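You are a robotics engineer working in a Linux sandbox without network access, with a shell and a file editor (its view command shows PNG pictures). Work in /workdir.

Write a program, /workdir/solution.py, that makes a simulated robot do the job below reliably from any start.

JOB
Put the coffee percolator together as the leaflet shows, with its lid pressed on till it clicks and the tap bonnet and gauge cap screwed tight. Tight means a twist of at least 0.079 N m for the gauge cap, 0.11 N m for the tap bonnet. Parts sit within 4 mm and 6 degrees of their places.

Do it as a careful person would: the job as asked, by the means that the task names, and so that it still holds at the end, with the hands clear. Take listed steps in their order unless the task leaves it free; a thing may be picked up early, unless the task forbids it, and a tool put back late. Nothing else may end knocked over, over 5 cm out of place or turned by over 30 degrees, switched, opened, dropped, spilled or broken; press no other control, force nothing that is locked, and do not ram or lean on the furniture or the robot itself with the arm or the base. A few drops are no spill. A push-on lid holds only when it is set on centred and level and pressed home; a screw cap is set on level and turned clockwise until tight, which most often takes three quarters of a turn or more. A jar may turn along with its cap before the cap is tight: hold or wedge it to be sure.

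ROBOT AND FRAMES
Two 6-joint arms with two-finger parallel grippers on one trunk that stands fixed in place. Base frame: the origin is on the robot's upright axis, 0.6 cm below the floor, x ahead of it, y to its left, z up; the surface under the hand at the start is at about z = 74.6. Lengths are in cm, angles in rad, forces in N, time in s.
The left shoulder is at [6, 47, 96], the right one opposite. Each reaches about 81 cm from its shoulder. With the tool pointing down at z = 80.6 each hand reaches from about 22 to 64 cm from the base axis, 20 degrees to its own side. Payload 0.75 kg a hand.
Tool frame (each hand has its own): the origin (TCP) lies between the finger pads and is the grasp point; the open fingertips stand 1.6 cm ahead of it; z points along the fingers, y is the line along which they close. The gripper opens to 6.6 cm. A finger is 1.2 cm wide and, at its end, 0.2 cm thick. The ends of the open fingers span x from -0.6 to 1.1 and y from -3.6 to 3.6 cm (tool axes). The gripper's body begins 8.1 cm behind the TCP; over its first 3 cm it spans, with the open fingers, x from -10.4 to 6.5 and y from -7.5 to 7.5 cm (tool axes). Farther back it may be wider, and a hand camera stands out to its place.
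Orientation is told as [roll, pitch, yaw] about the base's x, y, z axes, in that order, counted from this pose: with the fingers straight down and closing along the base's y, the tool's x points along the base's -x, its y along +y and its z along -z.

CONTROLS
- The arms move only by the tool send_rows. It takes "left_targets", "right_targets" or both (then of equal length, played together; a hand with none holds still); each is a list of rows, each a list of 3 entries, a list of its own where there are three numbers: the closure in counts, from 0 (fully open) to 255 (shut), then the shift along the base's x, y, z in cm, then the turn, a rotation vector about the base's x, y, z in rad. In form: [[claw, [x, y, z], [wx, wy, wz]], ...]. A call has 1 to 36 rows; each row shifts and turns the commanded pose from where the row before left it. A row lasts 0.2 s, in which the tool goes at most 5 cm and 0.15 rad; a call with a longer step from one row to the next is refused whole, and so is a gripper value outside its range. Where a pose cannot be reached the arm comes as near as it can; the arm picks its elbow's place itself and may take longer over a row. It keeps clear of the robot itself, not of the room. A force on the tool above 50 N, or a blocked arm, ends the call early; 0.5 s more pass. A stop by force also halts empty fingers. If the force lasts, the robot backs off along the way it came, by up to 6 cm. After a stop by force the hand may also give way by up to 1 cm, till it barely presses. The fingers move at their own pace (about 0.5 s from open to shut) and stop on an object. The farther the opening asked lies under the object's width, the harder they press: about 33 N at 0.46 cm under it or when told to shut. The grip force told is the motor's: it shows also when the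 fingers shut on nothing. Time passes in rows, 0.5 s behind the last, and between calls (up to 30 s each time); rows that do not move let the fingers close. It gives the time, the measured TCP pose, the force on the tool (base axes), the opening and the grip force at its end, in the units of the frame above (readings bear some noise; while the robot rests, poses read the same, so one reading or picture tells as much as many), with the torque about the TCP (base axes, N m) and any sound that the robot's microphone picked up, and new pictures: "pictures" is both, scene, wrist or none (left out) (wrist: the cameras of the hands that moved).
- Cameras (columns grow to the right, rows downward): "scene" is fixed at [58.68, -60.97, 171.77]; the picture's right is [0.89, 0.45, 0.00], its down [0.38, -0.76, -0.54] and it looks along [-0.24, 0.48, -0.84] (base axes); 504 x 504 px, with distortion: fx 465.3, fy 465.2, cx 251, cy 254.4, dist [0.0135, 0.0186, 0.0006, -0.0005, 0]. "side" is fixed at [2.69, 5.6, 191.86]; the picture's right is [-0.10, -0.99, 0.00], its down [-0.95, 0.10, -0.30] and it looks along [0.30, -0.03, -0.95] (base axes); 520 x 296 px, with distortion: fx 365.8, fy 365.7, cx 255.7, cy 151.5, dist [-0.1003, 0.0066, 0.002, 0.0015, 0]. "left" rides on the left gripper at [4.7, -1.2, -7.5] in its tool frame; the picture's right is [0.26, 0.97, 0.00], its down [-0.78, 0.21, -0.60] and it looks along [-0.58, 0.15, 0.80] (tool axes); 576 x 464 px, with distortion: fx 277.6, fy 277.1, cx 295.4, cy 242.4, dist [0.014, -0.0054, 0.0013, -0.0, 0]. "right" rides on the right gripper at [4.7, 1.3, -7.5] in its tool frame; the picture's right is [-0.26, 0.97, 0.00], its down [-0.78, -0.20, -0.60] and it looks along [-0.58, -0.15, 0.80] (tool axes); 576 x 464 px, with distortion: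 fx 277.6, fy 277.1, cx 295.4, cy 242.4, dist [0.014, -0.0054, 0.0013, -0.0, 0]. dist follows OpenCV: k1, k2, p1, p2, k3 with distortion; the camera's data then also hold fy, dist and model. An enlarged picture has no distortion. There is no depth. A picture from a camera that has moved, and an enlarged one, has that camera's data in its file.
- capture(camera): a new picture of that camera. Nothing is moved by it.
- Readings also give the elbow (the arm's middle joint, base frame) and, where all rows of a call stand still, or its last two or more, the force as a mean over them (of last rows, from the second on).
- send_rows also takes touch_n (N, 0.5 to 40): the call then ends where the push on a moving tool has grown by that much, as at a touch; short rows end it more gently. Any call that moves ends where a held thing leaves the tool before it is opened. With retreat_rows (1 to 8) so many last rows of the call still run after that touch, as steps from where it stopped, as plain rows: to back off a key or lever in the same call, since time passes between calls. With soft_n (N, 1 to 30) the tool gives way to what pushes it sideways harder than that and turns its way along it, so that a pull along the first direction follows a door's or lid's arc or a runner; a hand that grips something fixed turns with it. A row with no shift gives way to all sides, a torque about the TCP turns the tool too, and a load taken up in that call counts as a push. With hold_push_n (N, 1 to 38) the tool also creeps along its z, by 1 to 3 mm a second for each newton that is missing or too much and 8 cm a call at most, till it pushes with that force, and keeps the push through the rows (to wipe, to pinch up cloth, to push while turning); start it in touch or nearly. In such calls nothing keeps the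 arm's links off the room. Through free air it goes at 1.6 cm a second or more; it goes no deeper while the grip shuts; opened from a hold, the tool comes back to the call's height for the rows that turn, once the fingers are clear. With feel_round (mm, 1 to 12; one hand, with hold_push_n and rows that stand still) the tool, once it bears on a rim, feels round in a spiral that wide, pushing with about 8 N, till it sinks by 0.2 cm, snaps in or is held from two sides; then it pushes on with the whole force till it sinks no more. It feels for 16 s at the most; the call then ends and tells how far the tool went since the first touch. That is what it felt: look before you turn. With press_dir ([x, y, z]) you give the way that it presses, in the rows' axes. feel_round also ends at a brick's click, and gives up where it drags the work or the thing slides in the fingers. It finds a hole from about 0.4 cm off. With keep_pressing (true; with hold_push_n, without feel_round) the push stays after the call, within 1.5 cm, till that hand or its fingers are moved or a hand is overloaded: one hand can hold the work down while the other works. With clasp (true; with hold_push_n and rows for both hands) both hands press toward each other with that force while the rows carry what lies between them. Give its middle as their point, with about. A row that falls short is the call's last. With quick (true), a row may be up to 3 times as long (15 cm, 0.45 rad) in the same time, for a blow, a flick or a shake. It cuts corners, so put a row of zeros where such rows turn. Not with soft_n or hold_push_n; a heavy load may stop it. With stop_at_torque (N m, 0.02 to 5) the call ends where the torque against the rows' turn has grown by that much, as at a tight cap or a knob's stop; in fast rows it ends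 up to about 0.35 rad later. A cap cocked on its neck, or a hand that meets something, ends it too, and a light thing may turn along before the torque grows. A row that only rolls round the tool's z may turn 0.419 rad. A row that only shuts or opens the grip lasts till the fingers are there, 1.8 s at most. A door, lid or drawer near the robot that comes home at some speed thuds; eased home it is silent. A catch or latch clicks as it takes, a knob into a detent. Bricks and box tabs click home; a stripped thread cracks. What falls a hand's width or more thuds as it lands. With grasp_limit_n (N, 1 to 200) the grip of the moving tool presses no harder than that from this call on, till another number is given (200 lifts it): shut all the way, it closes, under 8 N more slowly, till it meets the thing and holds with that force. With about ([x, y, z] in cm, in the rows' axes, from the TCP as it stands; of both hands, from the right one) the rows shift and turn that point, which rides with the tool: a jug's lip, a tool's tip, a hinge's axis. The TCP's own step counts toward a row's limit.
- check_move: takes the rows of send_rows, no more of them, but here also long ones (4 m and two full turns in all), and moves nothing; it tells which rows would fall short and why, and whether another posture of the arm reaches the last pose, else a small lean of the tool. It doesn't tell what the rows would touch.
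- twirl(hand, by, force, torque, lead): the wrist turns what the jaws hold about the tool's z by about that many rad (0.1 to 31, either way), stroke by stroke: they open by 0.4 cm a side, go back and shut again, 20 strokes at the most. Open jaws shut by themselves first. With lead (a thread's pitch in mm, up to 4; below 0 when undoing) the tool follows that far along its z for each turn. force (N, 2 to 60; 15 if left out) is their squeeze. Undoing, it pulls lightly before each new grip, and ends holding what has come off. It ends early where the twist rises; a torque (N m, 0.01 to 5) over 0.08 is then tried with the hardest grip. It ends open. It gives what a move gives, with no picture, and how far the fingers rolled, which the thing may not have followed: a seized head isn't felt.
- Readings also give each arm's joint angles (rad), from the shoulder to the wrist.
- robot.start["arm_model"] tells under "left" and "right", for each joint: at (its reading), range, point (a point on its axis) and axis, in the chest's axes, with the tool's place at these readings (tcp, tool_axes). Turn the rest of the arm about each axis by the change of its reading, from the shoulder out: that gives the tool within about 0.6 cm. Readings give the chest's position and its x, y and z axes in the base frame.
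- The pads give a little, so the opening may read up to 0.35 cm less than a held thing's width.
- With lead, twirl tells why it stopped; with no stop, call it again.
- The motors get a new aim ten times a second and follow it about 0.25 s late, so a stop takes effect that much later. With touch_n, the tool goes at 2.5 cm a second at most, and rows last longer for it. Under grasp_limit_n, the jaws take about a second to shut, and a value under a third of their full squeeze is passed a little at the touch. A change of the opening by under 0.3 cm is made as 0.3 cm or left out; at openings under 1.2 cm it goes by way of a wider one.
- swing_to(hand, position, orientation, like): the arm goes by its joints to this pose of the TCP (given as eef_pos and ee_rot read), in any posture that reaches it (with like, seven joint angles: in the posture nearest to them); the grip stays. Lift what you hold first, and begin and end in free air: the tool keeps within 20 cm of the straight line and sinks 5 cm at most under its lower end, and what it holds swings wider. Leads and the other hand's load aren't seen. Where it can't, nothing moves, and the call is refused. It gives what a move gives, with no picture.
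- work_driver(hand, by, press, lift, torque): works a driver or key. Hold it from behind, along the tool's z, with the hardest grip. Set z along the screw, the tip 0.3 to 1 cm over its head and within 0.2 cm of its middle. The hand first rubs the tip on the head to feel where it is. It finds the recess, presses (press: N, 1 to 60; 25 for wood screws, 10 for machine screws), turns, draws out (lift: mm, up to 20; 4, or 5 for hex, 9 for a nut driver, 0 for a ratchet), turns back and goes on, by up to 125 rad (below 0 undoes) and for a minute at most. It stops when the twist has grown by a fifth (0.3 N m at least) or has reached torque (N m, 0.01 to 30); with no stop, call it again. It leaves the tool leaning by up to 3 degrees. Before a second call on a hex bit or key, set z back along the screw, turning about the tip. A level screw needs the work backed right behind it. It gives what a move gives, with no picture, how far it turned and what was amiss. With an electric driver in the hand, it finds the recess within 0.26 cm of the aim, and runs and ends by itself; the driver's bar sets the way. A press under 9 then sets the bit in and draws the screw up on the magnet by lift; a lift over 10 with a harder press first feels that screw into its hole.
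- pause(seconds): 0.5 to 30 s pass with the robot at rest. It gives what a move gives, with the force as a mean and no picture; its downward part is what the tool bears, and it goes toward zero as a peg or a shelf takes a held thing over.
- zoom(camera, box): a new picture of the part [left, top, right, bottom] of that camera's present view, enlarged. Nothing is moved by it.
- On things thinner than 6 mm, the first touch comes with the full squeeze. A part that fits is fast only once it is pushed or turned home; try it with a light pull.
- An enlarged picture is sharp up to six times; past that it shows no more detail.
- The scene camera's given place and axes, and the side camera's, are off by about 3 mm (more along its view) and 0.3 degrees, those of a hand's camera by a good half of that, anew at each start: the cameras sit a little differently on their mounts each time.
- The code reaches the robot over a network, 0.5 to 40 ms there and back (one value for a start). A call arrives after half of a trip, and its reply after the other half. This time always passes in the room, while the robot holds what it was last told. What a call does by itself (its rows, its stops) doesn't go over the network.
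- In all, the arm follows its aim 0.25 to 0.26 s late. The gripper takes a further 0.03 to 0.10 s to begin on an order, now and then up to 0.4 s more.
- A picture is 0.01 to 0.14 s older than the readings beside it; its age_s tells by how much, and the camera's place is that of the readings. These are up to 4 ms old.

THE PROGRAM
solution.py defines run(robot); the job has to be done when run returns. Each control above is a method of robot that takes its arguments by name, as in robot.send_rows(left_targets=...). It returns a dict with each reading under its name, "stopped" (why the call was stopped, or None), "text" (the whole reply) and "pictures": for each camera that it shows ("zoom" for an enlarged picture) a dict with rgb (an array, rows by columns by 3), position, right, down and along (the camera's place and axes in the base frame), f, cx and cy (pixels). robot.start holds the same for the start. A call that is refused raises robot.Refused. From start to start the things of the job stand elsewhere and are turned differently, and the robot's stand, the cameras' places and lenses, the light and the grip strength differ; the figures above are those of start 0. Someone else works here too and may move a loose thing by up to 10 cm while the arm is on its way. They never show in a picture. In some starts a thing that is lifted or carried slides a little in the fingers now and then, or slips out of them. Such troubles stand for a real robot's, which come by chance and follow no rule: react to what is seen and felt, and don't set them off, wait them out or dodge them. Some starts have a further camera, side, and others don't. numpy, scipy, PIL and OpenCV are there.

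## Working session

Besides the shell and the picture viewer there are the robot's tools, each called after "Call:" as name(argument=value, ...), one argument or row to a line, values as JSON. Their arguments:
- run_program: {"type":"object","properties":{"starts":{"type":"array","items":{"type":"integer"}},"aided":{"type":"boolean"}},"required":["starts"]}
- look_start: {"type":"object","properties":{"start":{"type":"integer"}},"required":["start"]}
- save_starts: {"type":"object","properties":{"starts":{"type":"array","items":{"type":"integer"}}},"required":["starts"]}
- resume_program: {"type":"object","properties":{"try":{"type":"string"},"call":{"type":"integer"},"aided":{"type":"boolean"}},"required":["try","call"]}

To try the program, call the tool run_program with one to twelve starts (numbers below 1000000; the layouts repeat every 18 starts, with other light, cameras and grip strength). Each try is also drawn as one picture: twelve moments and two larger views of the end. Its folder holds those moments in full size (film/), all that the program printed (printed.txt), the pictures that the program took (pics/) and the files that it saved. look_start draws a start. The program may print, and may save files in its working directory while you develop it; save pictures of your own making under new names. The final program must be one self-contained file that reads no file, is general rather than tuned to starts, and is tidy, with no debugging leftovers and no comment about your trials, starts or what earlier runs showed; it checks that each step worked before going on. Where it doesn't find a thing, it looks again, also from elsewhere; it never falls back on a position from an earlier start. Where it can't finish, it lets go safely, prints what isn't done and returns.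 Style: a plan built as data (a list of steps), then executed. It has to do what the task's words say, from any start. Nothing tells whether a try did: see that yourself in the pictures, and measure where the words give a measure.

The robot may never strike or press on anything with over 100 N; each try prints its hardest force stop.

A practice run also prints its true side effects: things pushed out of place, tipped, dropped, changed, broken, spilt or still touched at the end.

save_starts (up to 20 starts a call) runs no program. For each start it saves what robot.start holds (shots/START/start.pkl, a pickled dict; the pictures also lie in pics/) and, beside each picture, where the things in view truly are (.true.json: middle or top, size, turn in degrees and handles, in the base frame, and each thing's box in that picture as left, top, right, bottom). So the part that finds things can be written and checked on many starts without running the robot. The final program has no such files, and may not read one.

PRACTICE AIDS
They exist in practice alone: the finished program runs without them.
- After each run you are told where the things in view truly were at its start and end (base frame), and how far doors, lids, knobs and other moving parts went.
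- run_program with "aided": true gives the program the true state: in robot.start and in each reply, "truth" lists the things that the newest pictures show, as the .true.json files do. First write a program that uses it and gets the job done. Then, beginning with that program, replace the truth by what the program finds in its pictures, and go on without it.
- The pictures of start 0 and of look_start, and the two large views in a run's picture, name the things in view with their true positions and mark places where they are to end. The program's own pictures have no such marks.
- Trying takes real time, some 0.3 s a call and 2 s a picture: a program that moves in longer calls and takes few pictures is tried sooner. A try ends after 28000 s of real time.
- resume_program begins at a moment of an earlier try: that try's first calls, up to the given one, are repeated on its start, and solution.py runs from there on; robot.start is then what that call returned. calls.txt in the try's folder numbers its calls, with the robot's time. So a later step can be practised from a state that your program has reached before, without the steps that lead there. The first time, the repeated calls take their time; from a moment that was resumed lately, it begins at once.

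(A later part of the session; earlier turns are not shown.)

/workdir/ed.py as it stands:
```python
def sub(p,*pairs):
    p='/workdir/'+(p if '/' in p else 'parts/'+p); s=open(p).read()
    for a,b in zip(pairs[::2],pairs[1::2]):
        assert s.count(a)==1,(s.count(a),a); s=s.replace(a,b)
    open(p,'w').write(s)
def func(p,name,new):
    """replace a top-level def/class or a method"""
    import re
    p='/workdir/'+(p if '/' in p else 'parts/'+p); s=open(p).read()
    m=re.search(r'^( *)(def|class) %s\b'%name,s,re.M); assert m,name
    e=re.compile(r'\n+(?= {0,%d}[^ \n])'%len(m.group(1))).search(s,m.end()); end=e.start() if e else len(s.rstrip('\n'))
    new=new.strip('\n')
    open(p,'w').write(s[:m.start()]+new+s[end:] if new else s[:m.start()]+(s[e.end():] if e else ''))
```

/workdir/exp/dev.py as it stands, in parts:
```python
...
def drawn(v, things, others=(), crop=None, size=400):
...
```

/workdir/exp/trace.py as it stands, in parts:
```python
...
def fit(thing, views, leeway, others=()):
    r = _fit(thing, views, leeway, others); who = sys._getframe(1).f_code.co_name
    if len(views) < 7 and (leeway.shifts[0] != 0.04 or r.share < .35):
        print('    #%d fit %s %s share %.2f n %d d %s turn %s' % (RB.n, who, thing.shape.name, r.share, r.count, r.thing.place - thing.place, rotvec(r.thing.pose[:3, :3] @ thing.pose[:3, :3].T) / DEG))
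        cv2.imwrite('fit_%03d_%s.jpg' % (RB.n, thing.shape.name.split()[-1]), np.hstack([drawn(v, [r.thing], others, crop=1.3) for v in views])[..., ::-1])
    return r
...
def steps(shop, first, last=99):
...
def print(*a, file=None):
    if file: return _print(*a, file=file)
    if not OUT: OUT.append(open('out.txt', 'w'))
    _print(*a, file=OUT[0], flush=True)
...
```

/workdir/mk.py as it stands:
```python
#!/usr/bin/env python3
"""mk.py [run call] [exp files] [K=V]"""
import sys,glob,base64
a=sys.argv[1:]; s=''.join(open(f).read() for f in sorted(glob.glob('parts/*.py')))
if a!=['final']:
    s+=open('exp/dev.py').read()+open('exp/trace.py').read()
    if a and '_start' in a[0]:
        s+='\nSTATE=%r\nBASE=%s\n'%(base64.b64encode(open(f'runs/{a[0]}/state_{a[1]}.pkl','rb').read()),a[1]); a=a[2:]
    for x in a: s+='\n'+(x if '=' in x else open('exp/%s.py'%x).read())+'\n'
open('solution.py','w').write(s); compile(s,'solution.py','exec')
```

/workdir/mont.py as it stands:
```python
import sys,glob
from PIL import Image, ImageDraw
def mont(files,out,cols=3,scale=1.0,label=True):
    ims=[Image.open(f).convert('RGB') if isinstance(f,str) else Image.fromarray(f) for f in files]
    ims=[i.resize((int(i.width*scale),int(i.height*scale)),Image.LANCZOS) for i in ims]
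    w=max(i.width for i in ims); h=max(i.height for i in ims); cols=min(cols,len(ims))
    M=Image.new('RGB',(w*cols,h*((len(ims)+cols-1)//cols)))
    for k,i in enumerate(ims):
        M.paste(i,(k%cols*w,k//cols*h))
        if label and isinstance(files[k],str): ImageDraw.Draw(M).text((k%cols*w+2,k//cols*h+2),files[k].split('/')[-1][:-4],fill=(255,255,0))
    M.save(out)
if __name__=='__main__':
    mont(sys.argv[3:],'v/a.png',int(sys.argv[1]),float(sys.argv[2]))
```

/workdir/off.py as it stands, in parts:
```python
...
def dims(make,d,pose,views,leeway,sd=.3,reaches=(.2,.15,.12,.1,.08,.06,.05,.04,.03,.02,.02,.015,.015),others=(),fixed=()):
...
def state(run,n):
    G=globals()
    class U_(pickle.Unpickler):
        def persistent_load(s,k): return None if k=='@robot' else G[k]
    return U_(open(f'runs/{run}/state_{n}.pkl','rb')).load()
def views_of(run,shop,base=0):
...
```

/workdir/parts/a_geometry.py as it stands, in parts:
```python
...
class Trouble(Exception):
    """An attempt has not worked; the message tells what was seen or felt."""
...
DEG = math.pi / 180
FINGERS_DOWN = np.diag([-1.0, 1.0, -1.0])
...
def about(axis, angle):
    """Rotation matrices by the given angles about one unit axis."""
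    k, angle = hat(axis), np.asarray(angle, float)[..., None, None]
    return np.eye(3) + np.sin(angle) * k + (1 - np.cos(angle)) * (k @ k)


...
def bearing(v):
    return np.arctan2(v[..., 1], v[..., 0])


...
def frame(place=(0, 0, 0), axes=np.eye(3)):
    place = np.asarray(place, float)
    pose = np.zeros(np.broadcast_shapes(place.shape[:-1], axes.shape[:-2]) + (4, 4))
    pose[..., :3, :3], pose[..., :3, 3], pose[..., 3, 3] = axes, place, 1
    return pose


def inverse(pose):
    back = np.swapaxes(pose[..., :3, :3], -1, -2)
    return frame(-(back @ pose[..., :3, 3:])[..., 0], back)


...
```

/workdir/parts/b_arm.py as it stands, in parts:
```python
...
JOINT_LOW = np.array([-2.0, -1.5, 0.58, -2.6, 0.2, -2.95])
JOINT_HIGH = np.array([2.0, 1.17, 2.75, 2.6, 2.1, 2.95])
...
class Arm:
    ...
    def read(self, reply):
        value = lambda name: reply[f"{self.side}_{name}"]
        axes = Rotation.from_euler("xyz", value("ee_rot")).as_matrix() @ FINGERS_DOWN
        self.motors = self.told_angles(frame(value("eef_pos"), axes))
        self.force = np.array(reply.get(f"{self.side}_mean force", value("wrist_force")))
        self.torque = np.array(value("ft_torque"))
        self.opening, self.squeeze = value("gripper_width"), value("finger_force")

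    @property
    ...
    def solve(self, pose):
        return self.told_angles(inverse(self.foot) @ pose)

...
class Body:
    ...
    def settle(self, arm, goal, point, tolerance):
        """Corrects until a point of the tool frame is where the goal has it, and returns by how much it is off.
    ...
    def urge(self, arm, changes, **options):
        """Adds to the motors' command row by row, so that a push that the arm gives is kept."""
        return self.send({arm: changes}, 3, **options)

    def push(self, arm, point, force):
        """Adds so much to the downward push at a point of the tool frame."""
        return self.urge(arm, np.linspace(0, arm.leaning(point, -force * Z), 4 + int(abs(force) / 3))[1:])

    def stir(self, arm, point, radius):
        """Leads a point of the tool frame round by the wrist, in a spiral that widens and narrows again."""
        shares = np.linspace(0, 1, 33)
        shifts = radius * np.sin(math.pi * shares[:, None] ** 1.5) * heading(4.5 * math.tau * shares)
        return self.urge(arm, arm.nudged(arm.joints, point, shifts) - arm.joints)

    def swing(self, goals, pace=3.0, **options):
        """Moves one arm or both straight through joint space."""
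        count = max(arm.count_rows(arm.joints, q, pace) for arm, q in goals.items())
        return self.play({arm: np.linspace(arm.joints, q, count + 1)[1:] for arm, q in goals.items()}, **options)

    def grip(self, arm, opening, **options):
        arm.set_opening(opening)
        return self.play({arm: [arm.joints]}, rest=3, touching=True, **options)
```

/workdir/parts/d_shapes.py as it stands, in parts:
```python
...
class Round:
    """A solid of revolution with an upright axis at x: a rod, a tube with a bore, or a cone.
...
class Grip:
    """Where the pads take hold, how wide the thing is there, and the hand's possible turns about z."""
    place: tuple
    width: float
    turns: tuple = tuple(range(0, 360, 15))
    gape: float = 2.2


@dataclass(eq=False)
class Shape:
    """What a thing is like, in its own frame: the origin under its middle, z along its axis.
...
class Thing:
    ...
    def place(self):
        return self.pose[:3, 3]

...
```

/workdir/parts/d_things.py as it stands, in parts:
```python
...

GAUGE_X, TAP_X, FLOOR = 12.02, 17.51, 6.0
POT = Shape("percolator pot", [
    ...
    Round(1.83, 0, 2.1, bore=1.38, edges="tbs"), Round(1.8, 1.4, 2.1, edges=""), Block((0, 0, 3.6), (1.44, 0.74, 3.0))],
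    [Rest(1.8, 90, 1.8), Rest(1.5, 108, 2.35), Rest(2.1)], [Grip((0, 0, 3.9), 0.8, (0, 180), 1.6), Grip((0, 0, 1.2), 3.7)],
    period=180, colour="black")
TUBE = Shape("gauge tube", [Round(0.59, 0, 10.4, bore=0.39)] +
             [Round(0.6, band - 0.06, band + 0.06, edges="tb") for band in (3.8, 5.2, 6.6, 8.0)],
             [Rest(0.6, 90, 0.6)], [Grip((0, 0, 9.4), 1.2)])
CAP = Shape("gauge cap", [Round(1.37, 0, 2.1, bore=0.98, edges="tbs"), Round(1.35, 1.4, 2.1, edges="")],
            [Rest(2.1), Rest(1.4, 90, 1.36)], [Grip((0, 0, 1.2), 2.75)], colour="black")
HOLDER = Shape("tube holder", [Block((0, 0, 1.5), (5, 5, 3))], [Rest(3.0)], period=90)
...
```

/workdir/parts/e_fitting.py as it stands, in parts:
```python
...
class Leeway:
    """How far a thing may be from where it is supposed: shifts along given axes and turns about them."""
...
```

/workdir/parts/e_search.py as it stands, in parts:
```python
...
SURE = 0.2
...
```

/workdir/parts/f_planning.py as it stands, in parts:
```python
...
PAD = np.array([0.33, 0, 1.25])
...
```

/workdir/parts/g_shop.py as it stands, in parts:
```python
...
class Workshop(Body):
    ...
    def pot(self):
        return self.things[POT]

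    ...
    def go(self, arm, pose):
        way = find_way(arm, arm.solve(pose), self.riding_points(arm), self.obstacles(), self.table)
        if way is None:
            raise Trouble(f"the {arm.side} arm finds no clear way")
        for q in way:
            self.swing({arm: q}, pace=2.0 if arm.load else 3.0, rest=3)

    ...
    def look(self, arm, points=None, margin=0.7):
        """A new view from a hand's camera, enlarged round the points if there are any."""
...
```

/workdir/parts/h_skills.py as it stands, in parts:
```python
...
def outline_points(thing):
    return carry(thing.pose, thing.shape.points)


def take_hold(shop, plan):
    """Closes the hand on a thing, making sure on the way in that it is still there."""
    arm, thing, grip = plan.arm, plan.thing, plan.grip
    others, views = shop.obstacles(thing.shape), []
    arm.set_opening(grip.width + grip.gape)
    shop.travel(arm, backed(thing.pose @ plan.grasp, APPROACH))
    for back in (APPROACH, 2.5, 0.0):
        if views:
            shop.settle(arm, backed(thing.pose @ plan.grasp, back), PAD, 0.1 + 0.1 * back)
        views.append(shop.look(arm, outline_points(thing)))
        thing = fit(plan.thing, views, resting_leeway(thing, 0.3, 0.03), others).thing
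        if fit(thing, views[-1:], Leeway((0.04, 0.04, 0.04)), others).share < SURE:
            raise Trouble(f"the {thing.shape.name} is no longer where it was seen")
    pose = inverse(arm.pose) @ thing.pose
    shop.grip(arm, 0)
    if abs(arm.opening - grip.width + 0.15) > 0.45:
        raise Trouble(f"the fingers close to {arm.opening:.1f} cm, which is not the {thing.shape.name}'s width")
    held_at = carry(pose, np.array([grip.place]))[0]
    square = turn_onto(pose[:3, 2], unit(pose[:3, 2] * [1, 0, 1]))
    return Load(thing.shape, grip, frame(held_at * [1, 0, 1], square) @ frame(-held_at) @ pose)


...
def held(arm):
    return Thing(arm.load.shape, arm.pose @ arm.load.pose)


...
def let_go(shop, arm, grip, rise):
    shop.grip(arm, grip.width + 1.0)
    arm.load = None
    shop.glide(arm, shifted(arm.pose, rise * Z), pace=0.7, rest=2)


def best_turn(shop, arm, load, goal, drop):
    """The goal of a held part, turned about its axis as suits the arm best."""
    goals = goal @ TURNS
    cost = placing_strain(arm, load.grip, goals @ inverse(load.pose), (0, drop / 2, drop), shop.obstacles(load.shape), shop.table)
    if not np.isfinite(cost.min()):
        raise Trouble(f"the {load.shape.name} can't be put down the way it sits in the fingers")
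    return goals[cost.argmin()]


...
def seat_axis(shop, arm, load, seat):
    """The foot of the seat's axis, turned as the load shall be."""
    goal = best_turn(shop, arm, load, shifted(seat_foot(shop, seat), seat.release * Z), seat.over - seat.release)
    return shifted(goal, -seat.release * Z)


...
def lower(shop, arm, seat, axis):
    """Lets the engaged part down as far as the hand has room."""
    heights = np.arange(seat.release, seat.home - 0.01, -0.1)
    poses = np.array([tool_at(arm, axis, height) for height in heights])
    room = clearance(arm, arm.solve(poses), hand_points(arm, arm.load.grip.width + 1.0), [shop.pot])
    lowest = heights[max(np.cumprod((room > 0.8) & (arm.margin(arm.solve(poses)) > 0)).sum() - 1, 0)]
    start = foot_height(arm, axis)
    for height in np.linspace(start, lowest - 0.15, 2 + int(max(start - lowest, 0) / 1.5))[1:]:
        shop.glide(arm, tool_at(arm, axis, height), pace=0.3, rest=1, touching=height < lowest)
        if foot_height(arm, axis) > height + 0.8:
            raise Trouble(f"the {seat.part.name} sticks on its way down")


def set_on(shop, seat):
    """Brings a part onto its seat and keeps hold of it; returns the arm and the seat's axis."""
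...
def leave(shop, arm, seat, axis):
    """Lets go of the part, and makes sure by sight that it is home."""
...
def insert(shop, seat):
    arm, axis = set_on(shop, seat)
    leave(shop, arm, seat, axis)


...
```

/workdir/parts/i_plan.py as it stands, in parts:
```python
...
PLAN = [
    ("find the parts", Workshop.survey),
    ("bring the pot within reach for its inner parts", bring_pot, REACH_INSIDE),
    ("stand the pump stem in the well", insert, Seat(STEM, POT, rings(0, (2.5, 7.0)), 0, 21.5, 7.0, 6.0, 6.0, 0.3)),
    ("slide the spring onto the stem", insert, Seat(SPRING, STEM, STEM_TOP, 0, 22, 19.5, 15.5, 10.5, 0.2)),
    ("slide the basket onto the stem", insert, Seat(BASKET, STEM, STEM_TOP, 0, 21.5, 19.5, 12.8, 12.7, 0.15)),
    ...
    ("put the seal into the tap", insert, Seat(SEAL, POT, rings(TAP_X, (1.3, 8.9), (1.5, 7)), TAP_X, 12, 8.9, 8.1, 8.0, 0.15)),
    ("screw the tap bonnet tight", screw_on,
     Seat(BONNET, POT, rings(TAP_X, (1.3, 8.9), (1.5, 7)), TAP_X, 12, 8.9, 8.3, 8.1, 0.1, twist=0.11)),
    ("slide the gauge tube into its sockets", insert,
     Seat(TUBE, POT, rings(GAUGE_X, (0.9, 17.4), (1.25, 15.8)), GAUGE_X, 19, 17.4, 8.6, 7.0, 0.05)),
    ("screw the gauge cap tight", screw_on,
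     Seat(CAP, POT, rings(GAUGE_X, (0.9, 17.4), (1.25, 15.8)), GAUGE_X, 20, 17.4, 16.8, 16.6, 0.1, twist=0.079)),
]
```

```bash
cd /workdir && cat > /tmp/e.py <<'E'
import sys; sys.path.insert(0,'/workdir')
from ed import *
sub('b_arm.py','''        self.torque = np.array(value("ft_torque"))
''','''        self.torque = np.array(value("ft_torque"))
        self.twist = -self.torque @ axes[:, 2]
''','''    def stir(self''','''    def roll(self, arm, angle, **options):
        """Turns the last joint alone, keeping any push; returns whether a torque has stopped it."""
        calls = 1 + int(abs(angle) / 3.2)
        changes = np.linspace(0, np.eye(6)[5] * angle / calls, 2 + int(abs(angle) / calls / 0.1))[1:]
        return any(self.urge(arm, changes, **options)["stopped"] for _ in range(calls))

    def stir(self''')
func('h_skills.py','screw_on','''
def regrip(shop, arm, height):
    """Lets go of a screwed part whose foot is at that height, winds the wrist back and takes hold again."""
    load, part = arm.load, held(arm)
    part.pose = frame([*part.place[:2], height], about(Z, bearing(part.pose[:3, 0])))
    shop.grip(arm, load.grip.width + load.grip.berth)
    arm.load = None
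    step = (part.shape.period or 10) * DEG
    back = (arm.motors[5] - JOINT_LOW[5] - 0.1) // step * step
    grasp = frame(load.grip.place, about(Z, back) @ FINGERS_DOWN) @ frame(-PAD * Z)
    grasp = frame(axes=about(Z, bearing((inverse(part.pose) @ arm.pose)[:3, 1]) - 90 * DEG)) @ grasp
    shop.swing({arm: arm.solve(part.pose @ grasp)}, rest=3)
    result = fit(part, [shop.look(arm, outline_points(part))], Leeway((0.12, 0.12, 0.04), (0, 0, 0.04 * bool(part.shape.period))))
    if result.share < SURE:
        raise Trouble(f"the {part.shape.name} is no longer on its neck")
    shop.settle(arm, result.thing.pose @ grasp, PAD * Z, 0.1)
    arm.load = close_on(shop, arm, result.thing, load.grip)


def pull_tight(shop, arm, seat):
    """Twists a little harder each time; returns whether the part holds its twist with the wrist's friction on top."""
    for _ in range(12):
        shop.roll(arm, 0.015)
        if arm.twist > 1.5 * seat.twist + 0.12:
            return True
    return False


def run_down(shop, arm, seat):
    """Turns the held part clockwise, stroke by stroke, till it is tight."""
    turned = 0
    while turned < 5 * math.tau:
        before = arm.motors[5]
        if shop.roll(arm, JOINT_HIGH[5] - 0.2 - before, stop_at_torque=0.12) and pull_tight(shop, arm, seat):
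            return
        turned += max(arm.motors[5] - before, 1)
        regrip(shop, arm, shop.pot.place[2] + max(seat.release - THREAD_PITCH * turned / math.tau, seat.home))
        shop.push(arm, PAD * Z, 2)
    raise Trouble(f"the {seat.part.name} turns without getting tight")


def screw_on(shop, seat):
    arm, axis = set_on(shop, seat)
    run_down(shop, arm, seat)
    leave(shop, arm, seat, axis)
''')
sub('h_skills.py','''    pose = inverse(arm.pose) @ thing.pose
    shop.grip(arm, 0)''','''    return close_on(shop, arm, thing, grip)


def close_on(shop, arm, thing, grip):
    """Shuts the fingers on the thing between them, which they centre and square."""
    pose = inverse(arm.pose) @ thing.pose
    shop.grip(arm, 0)''','grip.width + 1.0)\n    arm.load = None','grip.width + grip.berth)\n    arm.load = None',
'arm.load.grip.width + 1.0','arm.load.grip.width + arm.load.grip.berth',
'def best_turn(shop, arm, load, goal, drop):','def best_turn(shop, arm, load, goal, drop, wound_up=False):',
'''    if not np.isfinite(cost.min()):
        raise Trouble(f"the {load.shape.name} can't''','''    cost += wound_up * arm.solve(goals @ inverse(load.pose))[:, 5]
    if not np.isfinite(cost.min()):
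        raise Trouble(f"the {load.shape.name} can't''','seat.release * Z), seat.over - seat.release)\n    return','seat.release * Z), seat.over - seat.release, bool(seat.twist))\n    return')
sub('f_planning.py','grip.width + 1.0','grip.width + grip.berth')
sub('d_things.py','    gape: float = 2.2\n' if 0 else 'GAUGE_X, TAP_X, FLOOR = 12.02, 17.51, 6.0','GAUGE_X, TAP_X, FLOOR, THREAD_PITCH = 12.02, 17.51, 6.0, 0.18',
'0.8, (0, 180), 1.6)','0.8, (0, 180), 1.8, 1.8)','Grip((0, 0, 1.2), 2.75)','Grip((0, 0, 1.55), 2.75, berth=0.8)')
sub('d_shapes.py','    gape: float = 2.2\n','    gape: float = 2.2\n    berth: float = 1.0\n','''and the hand's possible turns about z."""''','''and the hand's possible turns about z.

    The fingers open wider than the thing by the gape to take it, and by the berth to let it go.
    """''')
sub('i_plan.py','12, 8.9, 8.3, 8.1','12, 8.9, 8.65, 8.1','17.4, 8.6, 7.0','17.4, 8.6, 7.6','17.4, 16.8, 16.6','17.4, 17.15, 16.6')
E
python3 /tmp/e.py; cat > exp/e9.py <<'E'
def main(shop, step, extra):
    arm,axis=extra; seat=PLAN[step][2]
    leave(shop,arm,seat,axis); steps(shop,step+1)
E
./mk.py 027_start0 432 e9
```

```text
(no output)
```

Call:
resume_program(
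  try="027_start0",
  call=432,
  aided=true,
)

```text
start 0: the program ran to its end; ended at 1111 s after 169 calls; force stops 0; side effects: none; picture: runs/028_start0/film.png
truly, at the start (base frame, cm): percolator pot middle [49.8, -0.7, 84.6], turned -96.0 degrees; pump stem middle [35.6, 30.5, 81.4], turned -108.0 degrees; stem spring middle [29.3, 10.7, 75.7], turned 29.0 degrees; coffee basket middle [44.0, 19.8, 76.9], turned -177.0 degrees; water spreader middle [46.3, 34.0, 75.3], turned 74.0 degrees; gauge tube middle [48.0, -38.4, 80.3], turned -93.0 degrees; tap seal middle [38.3, -42.0, 75.7], turned 46.0 degrees; percolator lid middle [43.1, -22.9, 76.9], turned 88.0 degrees; gauge cap middle [43.0, -47.7, 75.7], turned 136.0 degrees; tap bonnet middle [33.1, -36.0, 76.4], turned -12.0 degrees; tube holder middle [48.0, -38.4, 76.1], turned -93.0 degrees; leaflet middle [62.1, -37.5, 87.9], turned 88.0 degrees; leaflet middle [65.6, 36.4, 87.9], turned -92.0 degrees
truly, at the end (base frame, cm): percolator pot middle [36.2, -1.1, 84.6], turned -83.0 degrees; gauge tube middle [29.4, -2.0, 87.8], turned 52.0 degrees; percolator lid middle [41.3, -0.5, 96.1], turned -172.0 degrees; gauge cap middle [29.4, -2.0, 92.3], turned -97.0 degrees; tap bonnet middle [23.9, -2.6, 85.3], turned -143.0 degrees
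```

```bash
cd /workdir && ./o | sed 's/ T .*in pot//'
```

```text
 #434 glide let_go miss [0.02 -0.1 -0.35] turn [-0.81 -0.24 0.23] F [-0.38 0.25 -1.19] 
 #438 fit check_pot pot share 0.35 n 120 d [-0.06 -0.67 0. ] turn [0. 0. -2.24]
 #438 fit leave tap bonnet share 0.33 n 83 d [-0.01 0.1 0.09] turn [-0.47 -0.73 17.57]
 #438 TRUE in pot (array([17.45, -0.01, 8.15]), 0)
== #438 step 10 slide the gauge tube into its sockets cpu 2
 #445 fit check_pot pot share 0.32 n 486 d [-0.07 -0.2 0.02] turn [0. 0. -0.99]
 #449 settle tol 0.350 in 1: [-0.03 -0.03 0.25]
 #451 settle tol 0.100 in 1: [-0.01 -0.03 0.05]
 #453 hold right gauge tube pitch 8 opening 1.04 q [0.25 0.34 1.79 -0.12 0.91 -2.27]
 #454 glide pick_up miss [0.11 0.04 -0.19] turn [0.17 -0.22 -0.49] F [-0.1 -0.13 -1.45] in pot [-1.27 38.86 4.45]
 #455 load at [0.3 -0.02 1.27] axis [0.13 0. -0.99]
 #458 load at [0.32 -0.02 1.22] axis [0.13 0. -0.99]
 #460 fit check_pot pot share 0.39 n 323 d [0.02 -0.01 0. ] turn [0. 0. -0.17]
 #460 state before engage
 #462 settle tol 0.250 in 2: [0.09 0.08 0.03]
 #463 settle tol 0.150 in 1: [0.05 0.02 0.24]
 #471 settle tol 0.062 in 8: [-0.04 0.03 -0.3 ]
 #472 glide engage miss [0.01 -0.01 -0.22] turn [-0.07 0.03 0. ] F [2.1 0.8 1.1] in pot [12.05 -0.02 17.08]
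 #473 urge ease_down F [1.35 2.71 0.89] [12.07 0.04 16.68] lag [0.14 -0.09 -0.4 ]
 #474 glide lower miss [-0.05 -0.06 0.01] turn [0.03 -0.21 -0.04] F [2.6 4.3 1. ] in pot [12.07 0.05 15.32]
 #475 glide lower miss [-0.04 -0.05 0.07] turn [0.32 -0.22 0.12] F [0. 1.9 -0.2] in pot [12.06 0.04 14.01]
 #476 glide lower miss [-0.05 -0.14 0.06] turn [-0.14 -0.04 -0.09] F [0.7 2.1 0.2] in pot [12.09 0.13 12.62]
 #477 glide lower miss [-0.02 -0.16 -0.33] turn [-0.3 0.28 -0.17] F [-0.5 2.4 0.6] in pot [12.07 0.16 10.87]
 #478 glide lower miss [-0. -0.13 -0.03] turn [-0.22 -0.17 -0.13] F [0.7 1.4 0.9] in pot [12.04 0.13 9.8 ]
 #479 glide lower miss [-0.03 -0.1 0.17] turn [-0.04 -0.22 -0.26] F [1.1 0.1 1.5] in pot [12.07 0.09 8.62]
 #479 state set_on
 #481 glide let_go miss [0.08 0.42 -0.12] turn [-0.17 0.16 0.63] F [-2.06 -3.54 -1.69] 
 #485 fit check_pot pot share 0.39 n 227 d [-0.01 -0.09 0. ] turn [0. 0. -0.17]
 #485 fit leave gauge tube share 0.63 n 87 d [0.04 0.01 -0.66] turn [0.07 0.37 -0. ]
 #485 TRUE in pot (array([11.9 , 0.06, 8. ]), 0)
== #485 step 11 screw the gauge cap tight cpu 6
 #493 fit check_pot pot share 0.41 n 409 d [0.02 0.15 -0.05] turn [0. 0. 0.83]
 #499 settle tol 0.350 in 2: [-0.27 0.03 -0.25]
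 #502 settle tol 0.100 in 2: [-0.01 -0.06 0.08]
 #504 hold right gauge cap pitch 0 opening 2.56 q [-0.02 0.43 1.99 0. 0.72 -1.57]
 #505 glide pick_up miss [0.12 -0.08 -0.06] turn [-0.19 0.22 -0.01] F [-0.84 -0.16 -1.44] in pot [5.39 47.57 4.17]
 #506 load at [-0.03 -0.04 1.32] axis [-0.02 0.01 -1. ]
 #510 load at [-0.1 -0.07 1.63] axis [-0.02 0.01 -1. ]
 #512 fit check_pot pot share 0.43 n 125 d [-0. 0.01 0. ] turn [0. 0. 0.06]
 #512 state before engage
 #514 settle tol 0.250 in 2: [-0.01 0.02 -0.05]
 #515 settle tol 0.150 in 1: [-0.04 -0. -0.06]
 #518 settle tol 0.075 in 3: [0.01 -0.02 -0.09]
 #519 glide engage miss [0.09 0.15 0.31] turn [0.53 -0.25 0.04] F [2.3 3.8 0.7] in pot [11.9 -0.12 17.61]
 #520 urge ease_down F [2. 3.64 2.34] [11.87 -0.14 17.4 ] lag [0.03 -0.36 -0.14]
 #521 urge ease_down F [2.02 3.91 2.67] [11.86 -0.14 17.4 ] lag [0.03 -0.34 -0.29]
 #522 urge ease_down F [1.41 2.69 2.94] [11.86 -0.14 17.4 ] lag [0.03 -0.35 -0.35]
 #523 urge stir F [-0.08 -0.13 -0.18] [11.89 -0.01 17.4 ] lag [0.04 -0.22 -0.35]
 #524 urge stir F [1.99 3.18 3.51] [11.76 -0.06 17.42] lag [-0.09 -0.28 -0.37]
 #525 glide engage miss [0.07 0.22 0.24] turn [0.59 -0.1 0.45] F [-2.21 -3.8 -1.25] in pot [11.92 -0.2 19.14]
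 #526 load at [-0.06 -0.09 1.61] axis [-0.02 0.01 -1. ]
 #527 settle tol 0.250 in 1: [0.1 0.12 0.24]
 #528 settle tol 0.150 in 1: [0. 0.03 0.05]
 #529 settle tol 0.075 in 1: [-0.02 0.01 0.01]
 #530 glide engage miss [0.01 -0.01 0.11] turn [0.08 -0.09 -0.05] F [0.5 1. 6.1] in pot [12.03 0. 17.41]
 #531 urge ease_down F [1.3 1.42 9.31] [11.99 -0.07 17.41] lag [-0.31 -0.08 -1.22]
 #532 urge ease_down F [1.06 1.15 10.26] [11.96 -0.1 17.41] lag [-0.33 -0.11 -1.37]
 #533 urge stir F [0.27 -0.73 3.58] [12.14 -0.06 17.06] lag [-0.17 -0.06 -1.02]
 #534 glide lower miss [-0.12 0.02 0.56] turn [0.12 -0.04 0.19] F [-0.4 -2.3 8.4] in pot [12.14 -0.04 17.06]
 #534 state set_on
 #535 urge <genexpr> F [-2.24 -0.92 9.74] [11.97 -0.13 17. ] lag [0.37 -0.36 -1.31]
 #536 urge <genexpr> F [-1.37 -0.72 4.66] [12.13 -0.13 16.91] lag [0.37 -0.45 -1.23]
 #540 fit regrip gauge cap share 0.38 n 28 d [0.06 0. 0.02]
 #543 settle tol 0.100 in 3: [-0.01 0.02 -0.06]
 #545 urge push F [2.03 2.17 1.9 ] [12.07 -0.12 17.01] lag [-0.28 -0. 0.02]
 #546 urge <genexpr> F [1.15 1.88 -0.31] [12.13 -0.17 16.95] lag [-0.18 0.08 0.09]
 #547 urge <genexpr> F [-0.81 -3.96 -0.02] [12.29 0.28 16.86] lag [-0.07 0.39 0.17]
 #551 fit regrip gauge cap share 0.41 n 31 d [-0.04 0.06 -0.03]
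 #552 settle tol 0.100 in 1: [0.02 0.05 0.03]
 #554 urge push F [2.46 4.8 2.58] [12.34 0.21 16.8 ] lag [0.12 -0.27 -0. ]
 #555 urge <genexpr> F [0.6 2.56 2.44] [12.31 0.05 16.72] lag [0.19 -0.22 0.09]
 #556 urge <genexpr> F [-0.48 -1.87 -0.22] [12.31 0.62 16.74] lag [0.11 0.09 0.06]
 #560 fit regrip gauge cap share 0.38 n 28 d [-0.15 0.03 -0.02]
 #565 settle tol 0.100 in 5: [-0. 0.05 0.16]
 #567 urge push F [0.53 1.47 2.28] [12.47 0.53 16.65] lag [0.26 -0.08 0.24]
 #568 send_rows stopped in row 26 (right hand): the torque grew by the amount asked; the commanded pose is now the measured one
 #568 urge <genexpr> F [-1.5 0.8 2.8] [12.38 0.14 16.59] lag [0. 0. 0.]
 #569 urge <genexpr> F [-0.15 0.35 3.66] [12.38 0.14 16.59] lag [-0. 0. 0.]
 #570 urge <genexpr> F [-0.85 -1.47 1.4 ] [12.38 0.14 16.59] lag [-0. 0. 0.]
 #571 urge <genexpr> F [-0.31 -0.22 -0.15] [12.38 0.14 16.59] lag [0. -0. -0.]
 #572 urge <genexpr> F [-0.52 1.23 -0.04] [12.38 0.13 16.59] lag [0. -0.01 0. ]
 #573 urge <genexpr> F [-0.33 1.32 0.29] [12.37 0.12 16.59] lag [0. -0.02 0. ]
 #574 urge <genexpr> F [-0.47 0.09 0.08] [12.38 0.12 16.59] lag [0. -0.02 0. ]
 #575 urge <genexpr> F [-0.24 0.4 1.6 ] [12.36 0.12 16.6 ] lag [-0. -0.02 -0.01]
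 #576 urge <genexpr> F [-0.54 -0.28 0.8 ] [12.36 0.13 16.6 ] lag [-0. -0.02 -0. ]
 #577 urge <genexpr> F [-0.64 -0.74 1.05] [12.36 0.13 16.6 ] lag [-0. -0.01 -0.01]
 #578 urge <genexpr> F [-0.62 -0.65 2.6 ] [12.36 0.13 16.6 ] lag [-0. -0.01 -0.01]
 #579 urge <genexpr> F [-0.15 0.02 4.39] [12.36 0.12 16.6 ] lag [-0. -0.02 -0. ]
 #580 urge <genexpr> F [1. 0.2 4.11] [12.38 0.11 16.6 ] lag [0.02 -0.03 -0.01]
 #583 fit regrip gauge cap share 0.41 n 34 d [-0.09 -0.1 -0.01]
 #586 settle tol 0.100 in 3: [-0.06 -0.04 -0.1 ]
 #588 urge push F [2.29 1.6 0.93] [12.47 0.21 16.59] lag [-0.31 -0.03 -0. ]
 #589 send_rows stopped in row 2 (right hand): the torque grew by the amount asked; the commanded pose is now the measured one
 #589 urge <genexpr> F [0.1 0. 3.5] [12.5 0.07 16.58] lag [0. 0. 0.]
 #590 urge <genexpr> F [-0.47 0.14 0.69] [12.52 0.09 16.58] lag [0.01 0.02 0. ]
 #591 urge <genexpr> F [-1.42 -1.32 0.06] [12.55 0.17 16.58] lag [0.04 0.09 -0. ]
 #592 urge <genexpr> F [-0.14 0.96 -0.28] [12.55 0.14 16.58] lag [0.04 0.06 -0. ]
 #593 urge <genexpr> F [-0.11 0.26 -0.03] [12.55 0.14 16.58] lag [0.04 0.06 -0. ]
 #594 urge <genexpr> F [0.26 -0.02 -0.1 ] [12.56 0.14 16.58] lag [0.05 0.06 -0. ]
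 #595 urge <genexpr> F [0.54 0.73 -0.25] [12.56 0.13 16.58] lag [0.05 0.05 -0. ]
 #597 glide let_go miss [-0. -0.05 -0.4 ] turn [-0.53 0.12 0.3 ] F [-0.18 -0.02 -1.43] 
 #601 fit check_pot pot share 0.46 n 74 d [-0.34 -0.51 0. ] turn [0. 0. -1.64]
 #601 fit leave gauge cap share 0.34 n 56 d [-0. 0.01 0.19] turn [-0.37 -0.73 0. ]
 #601 TRUE in pot (array([11.99, 0.06, 16.65]), 0)
== #601 end
```

```bash
cd /workdir && cat > t11.py <<'E'
from off import *
shop,_,_=state('028_start0',512); a=shop.arms[1]
L=pickle.load(open('runs/028_start0/log.pkl','rb'))
for n,(name,k,r) in enumerate(L):
    n+=432
    if name=='send_rows' and (n in (535,536,546,547,555,556) or 567<=n<=580 or 588<=n<=595): a.read(r); print(n,'%.2f %.3f %.2f %.0f'%(a.twist,a.motors[5],a.opening,a.squeeze),end=' | ')
    for t in r.get('truth',[]):
        if t['name']=='gauge cap' and n>520: print('\n',n,t['yaw'],t['foot_top_z'])
E
python3 t11.py; R=runs/028_start0; python3 -c "
from mont import mont
from PIL import Image
import numpy as np
mont([np.array(Image.open('$R/fit_%s.jpg'%n))[:,-400:] for n in ('448_tube','452_tube','458_tube','485_tube','438_bonnet','540_cap','601_cap','510_cap')],'v/a.png',4,.85)"
```

```text
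 521 -96.0 [92.0, 94.2]

 522 -96.0 [92.0, 94.2]

 523 -96.0 [92.0, 94.2]

 524 -96.0 [92.0, 94.3]

 525 -95.0 [93.8, 96.0]

 526 -95.0 [93.8, 96.0]

 527 -95.0 [93.6, 95.9]

 528 -96.0 [92.9, 95.1]

 529 -96.0 [92.4, 94.6]

 530 -96.0 [92.0, 94.3]

 531 -96.0 [92.0, 94.2]

 532 -96.0 [92.0, 94.2]

 533 -96.0 [91.7, 93.9]

 534 -96.0 [91.7, 93.9]
535 0.03 0.023 2.52 33 | 
 535 109.0 [91.6, 93.8]
536 0.04 2.758 2.52 32 | 
 536 -47.0 [91.6, 93.8]

 537 -47.0 [91.6, 93.8]

 538 -39.0 [91.6, 93.8]

 539 -24.0 [91.6, 93.8]

 540 -24.0 [91.6, 93.8]

 541 -24.0 [91.6, 93.8]

 542 -24.0 [91.6, 93.8]

 543 -24.0 [91.6, 93.8]

 544 -24.0 [91.6, 93.8]

 545 -24.0 [91.6, 93.8]
546 0.06 -0.051 2.56 33 | 
 546 176.0 [91.5, 93.7]
547 0.03 2.758 2.56 33 | 
 547 15.0 [91.4, 93.6]

 548 15.0 [91.4, 93.6]

 549 15.0 [91.4, 93.6]

 550 15.0 [91.4, 93.6]

 551 15.0 [91.4, 93.6]

 552 15.0 [91.4, 93.6]

 553 15.0 [91.4, 93.6]

 554 15.0 [91.4, 93.6]
555 0.03 -0.069 2.59 33 | 
 555 -145.0 [91.4, 93.6]
556 0.03 2.749 2.59 33 | 
 556 54.0 [91.4, 93.6]

 557 54.0 [91.3, 93.5]

 558 56.0 [91.3, 93.5]

 559 56.0 [91.3, 93.5]

 560 56.0 [91.3, 93.5]

 561 56.0 [91.3, 93.5]

 562 56.0 [91.3, 93.5]

 563 56.0 [91.3, 93.5]

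 564 56.0 [91.3, 93.5]

 565 56.0 [91.3, 93.5]

 566 56.0 [91.3, 93.5]
567 -0.03 -2.845 2.56 33 | 
 567 56.0 [91.3, 93.5]
568 -0.11 -0.338 2.56 33 | 
 568 -87.0 [91.2, 93.4]
569 0.05 -0.341 2.56 33 | 
 569 -87.0 [91.2, 93.4]
570 0.15 -0.331 2.56 33 | 
 570 -87.0 [91.2, 93.4]
571 0.15 -0.317 2.56 33 | 
 571 -88.0 [91.2, 93.4]
572 0.16 -0.303 2.56 33 | 
 572 -89.0 [91.2, 93.4]
573 0.15 -0.289 2.56 33 | 
 573 -90.0 [91.2, 93.4]
574 0.15 -0.273 2.56 33 | 
 574 -90.0 [91.2, 93.4]
575 0.10 -0.249 2.56 33 | 
 575 -91.0 [91.2, 93.4]
576 0.12 -0.236 2.56 33 | 
 576 -92.0 [91.2, 93.4]
577 0.14 -0.216 2.56 33 | 
 577 -93.0 [91.2, 93.4]
578 0.12 -0.208 2.56 33 | 
 578 -93.0 [91.2, 93.4]
579 0.09 -0.189 2.56 34 | 
 579 -94.0 [91.2, 93.4]
580 0.12 -0.175 2.56 34 | 
 580 -95.0 [91.2, 93.4]

 581 -95.0 [91.2, 93.4]

 582 -95.0 [91.2, 93.4]

 583 -95.0 [91.2, 93.4]

 584 -95.0 [91.2, 93.4]

 585 -95.0 [91.2, 93.4]

 586 -95.0 [91.2, 93.4]

 587 -95.0 [91.2, 93.4]
588 -0.05 -2.775 2.56 32 | 
 588 -95.0 [91.2, 93.4]
589 -0.18 -2.756 2.56 33 | 
 589 -94.0 [91.2, 93.4]
590 0.06 -2.756 2.56 33 | 
 590 -94.0 [91.2, 93.4]
591 0.11 -2.738 2.56 33 | 
 591 -95.0 [91.2, 93.4]
592 0.05 -2.729 2.56 33 | 
 592 -96.0 [91.2, 93.4]
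593 0.12 -2.713 2.56 33 | 
 593 -96.0 [91.2, 93.4]
594 0.16 -2.701 2.56 33 | 
 594 -97.0 [91.2, 93.4]
595 0.38 -2.695 2.56 33 | 
 595 -97.0 [91.2, 93.4]

 596 -97.0 [91.2, 93.4]

 597 -97.0 [91.2, 93.4]

 598 -97.0 [91.2, 93.4]

 599 -97.0 [91.2, 93.4]

 600 -97.0 [91.2, 93.4]

 601 -97.0 [91.2, 93.4]
```

View /workdir/v/a.png

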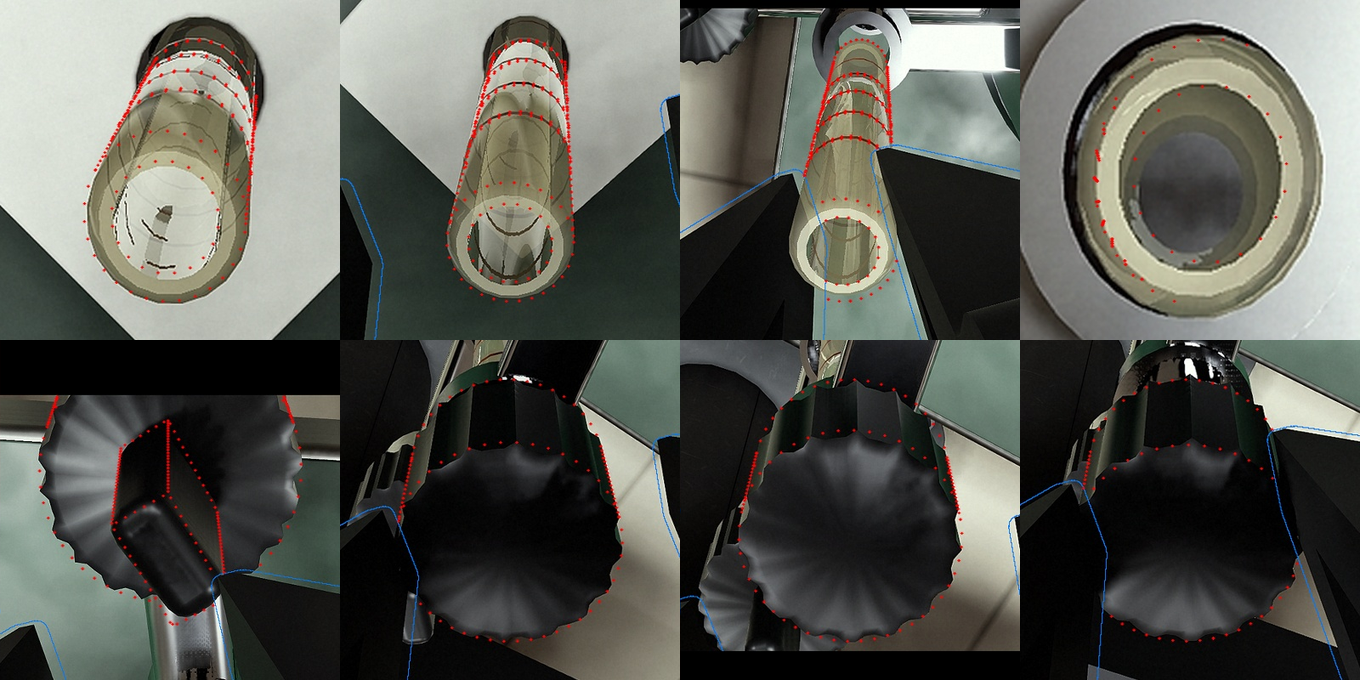

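```bash
cd /workdir && cat > t11.py <<'E'
from off import *
shop,_,_=state('028_start0',438); V=views_of('028_start0',shop,432)
t=shop.things[TUBE]; print(t.place, shop.table)
top=lambda r,b,h:[Round(r,h-.01,h,bore=b,edges='ti')]
vs=[V[n] for n in (448,450,452)]
t0=fit(Thing(Shape('x',top(.5,.38,10.4)),t.pose),vs,Leeway((.2,.2,.2))); print(t0.share,t0.thing.place)
t1=dims(top,dict(r=.5,b=.38,h=10.4),t0.thing.pose,vs,Leeway((.2,.2,0)),reaches=(.05,.04,.03,.02,.02))
mk=lambda R,c,b1,b2,b3,b4:[Round(R,0,c,edges='ts'),Round(.5,10.39,10.4,bore=.39,edges='ti')]+[Round(.6,b-.03,b+.03,edges='tb') for b in (b1,b2,b3,b4)]
t2=dims(mk,dict(R=.59,c=10.2,b1=3.9,b2=5.3,b3=6.7,b4=8.1),t1.pose,vs,Leeway((.1,.1,0),(.02,.02,0),frame(t1.place+10.4*Z)),reaches=(.1,.08,.06,.05,.04,.03,.02,.02)); print(t2.axis)
ims=[drawn(v,[t2],crop=1.15,size=440) for v in vs[::2]]
sh0,_,_=state('023_start0',261); W=views_of('023_start0',sh0,249)
print(shop.things[HOLDER].place)
mont(ims+['runs/003_start3/pics/014_zoom.png'],'v/a.png',3)
E
python3 t11.py
```

```text
[ 48.48 -38.24  75.47] 75.10263863739567
0.6057423214626347 [ 48.42 -38.25  75.44]
share 0.59 [ 48.42 -38.25  75.44] r=0.502 b=0.395 h=10.374
share 0.44 [ 48.5  -38.23  75.44] R=0.601 c=10.242 b1=4.626? b2=4.908? b3=6.400 b4=7.818
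[-0.01 -0.    1.  ]
[ 48.48 -38.24  74.97]
```

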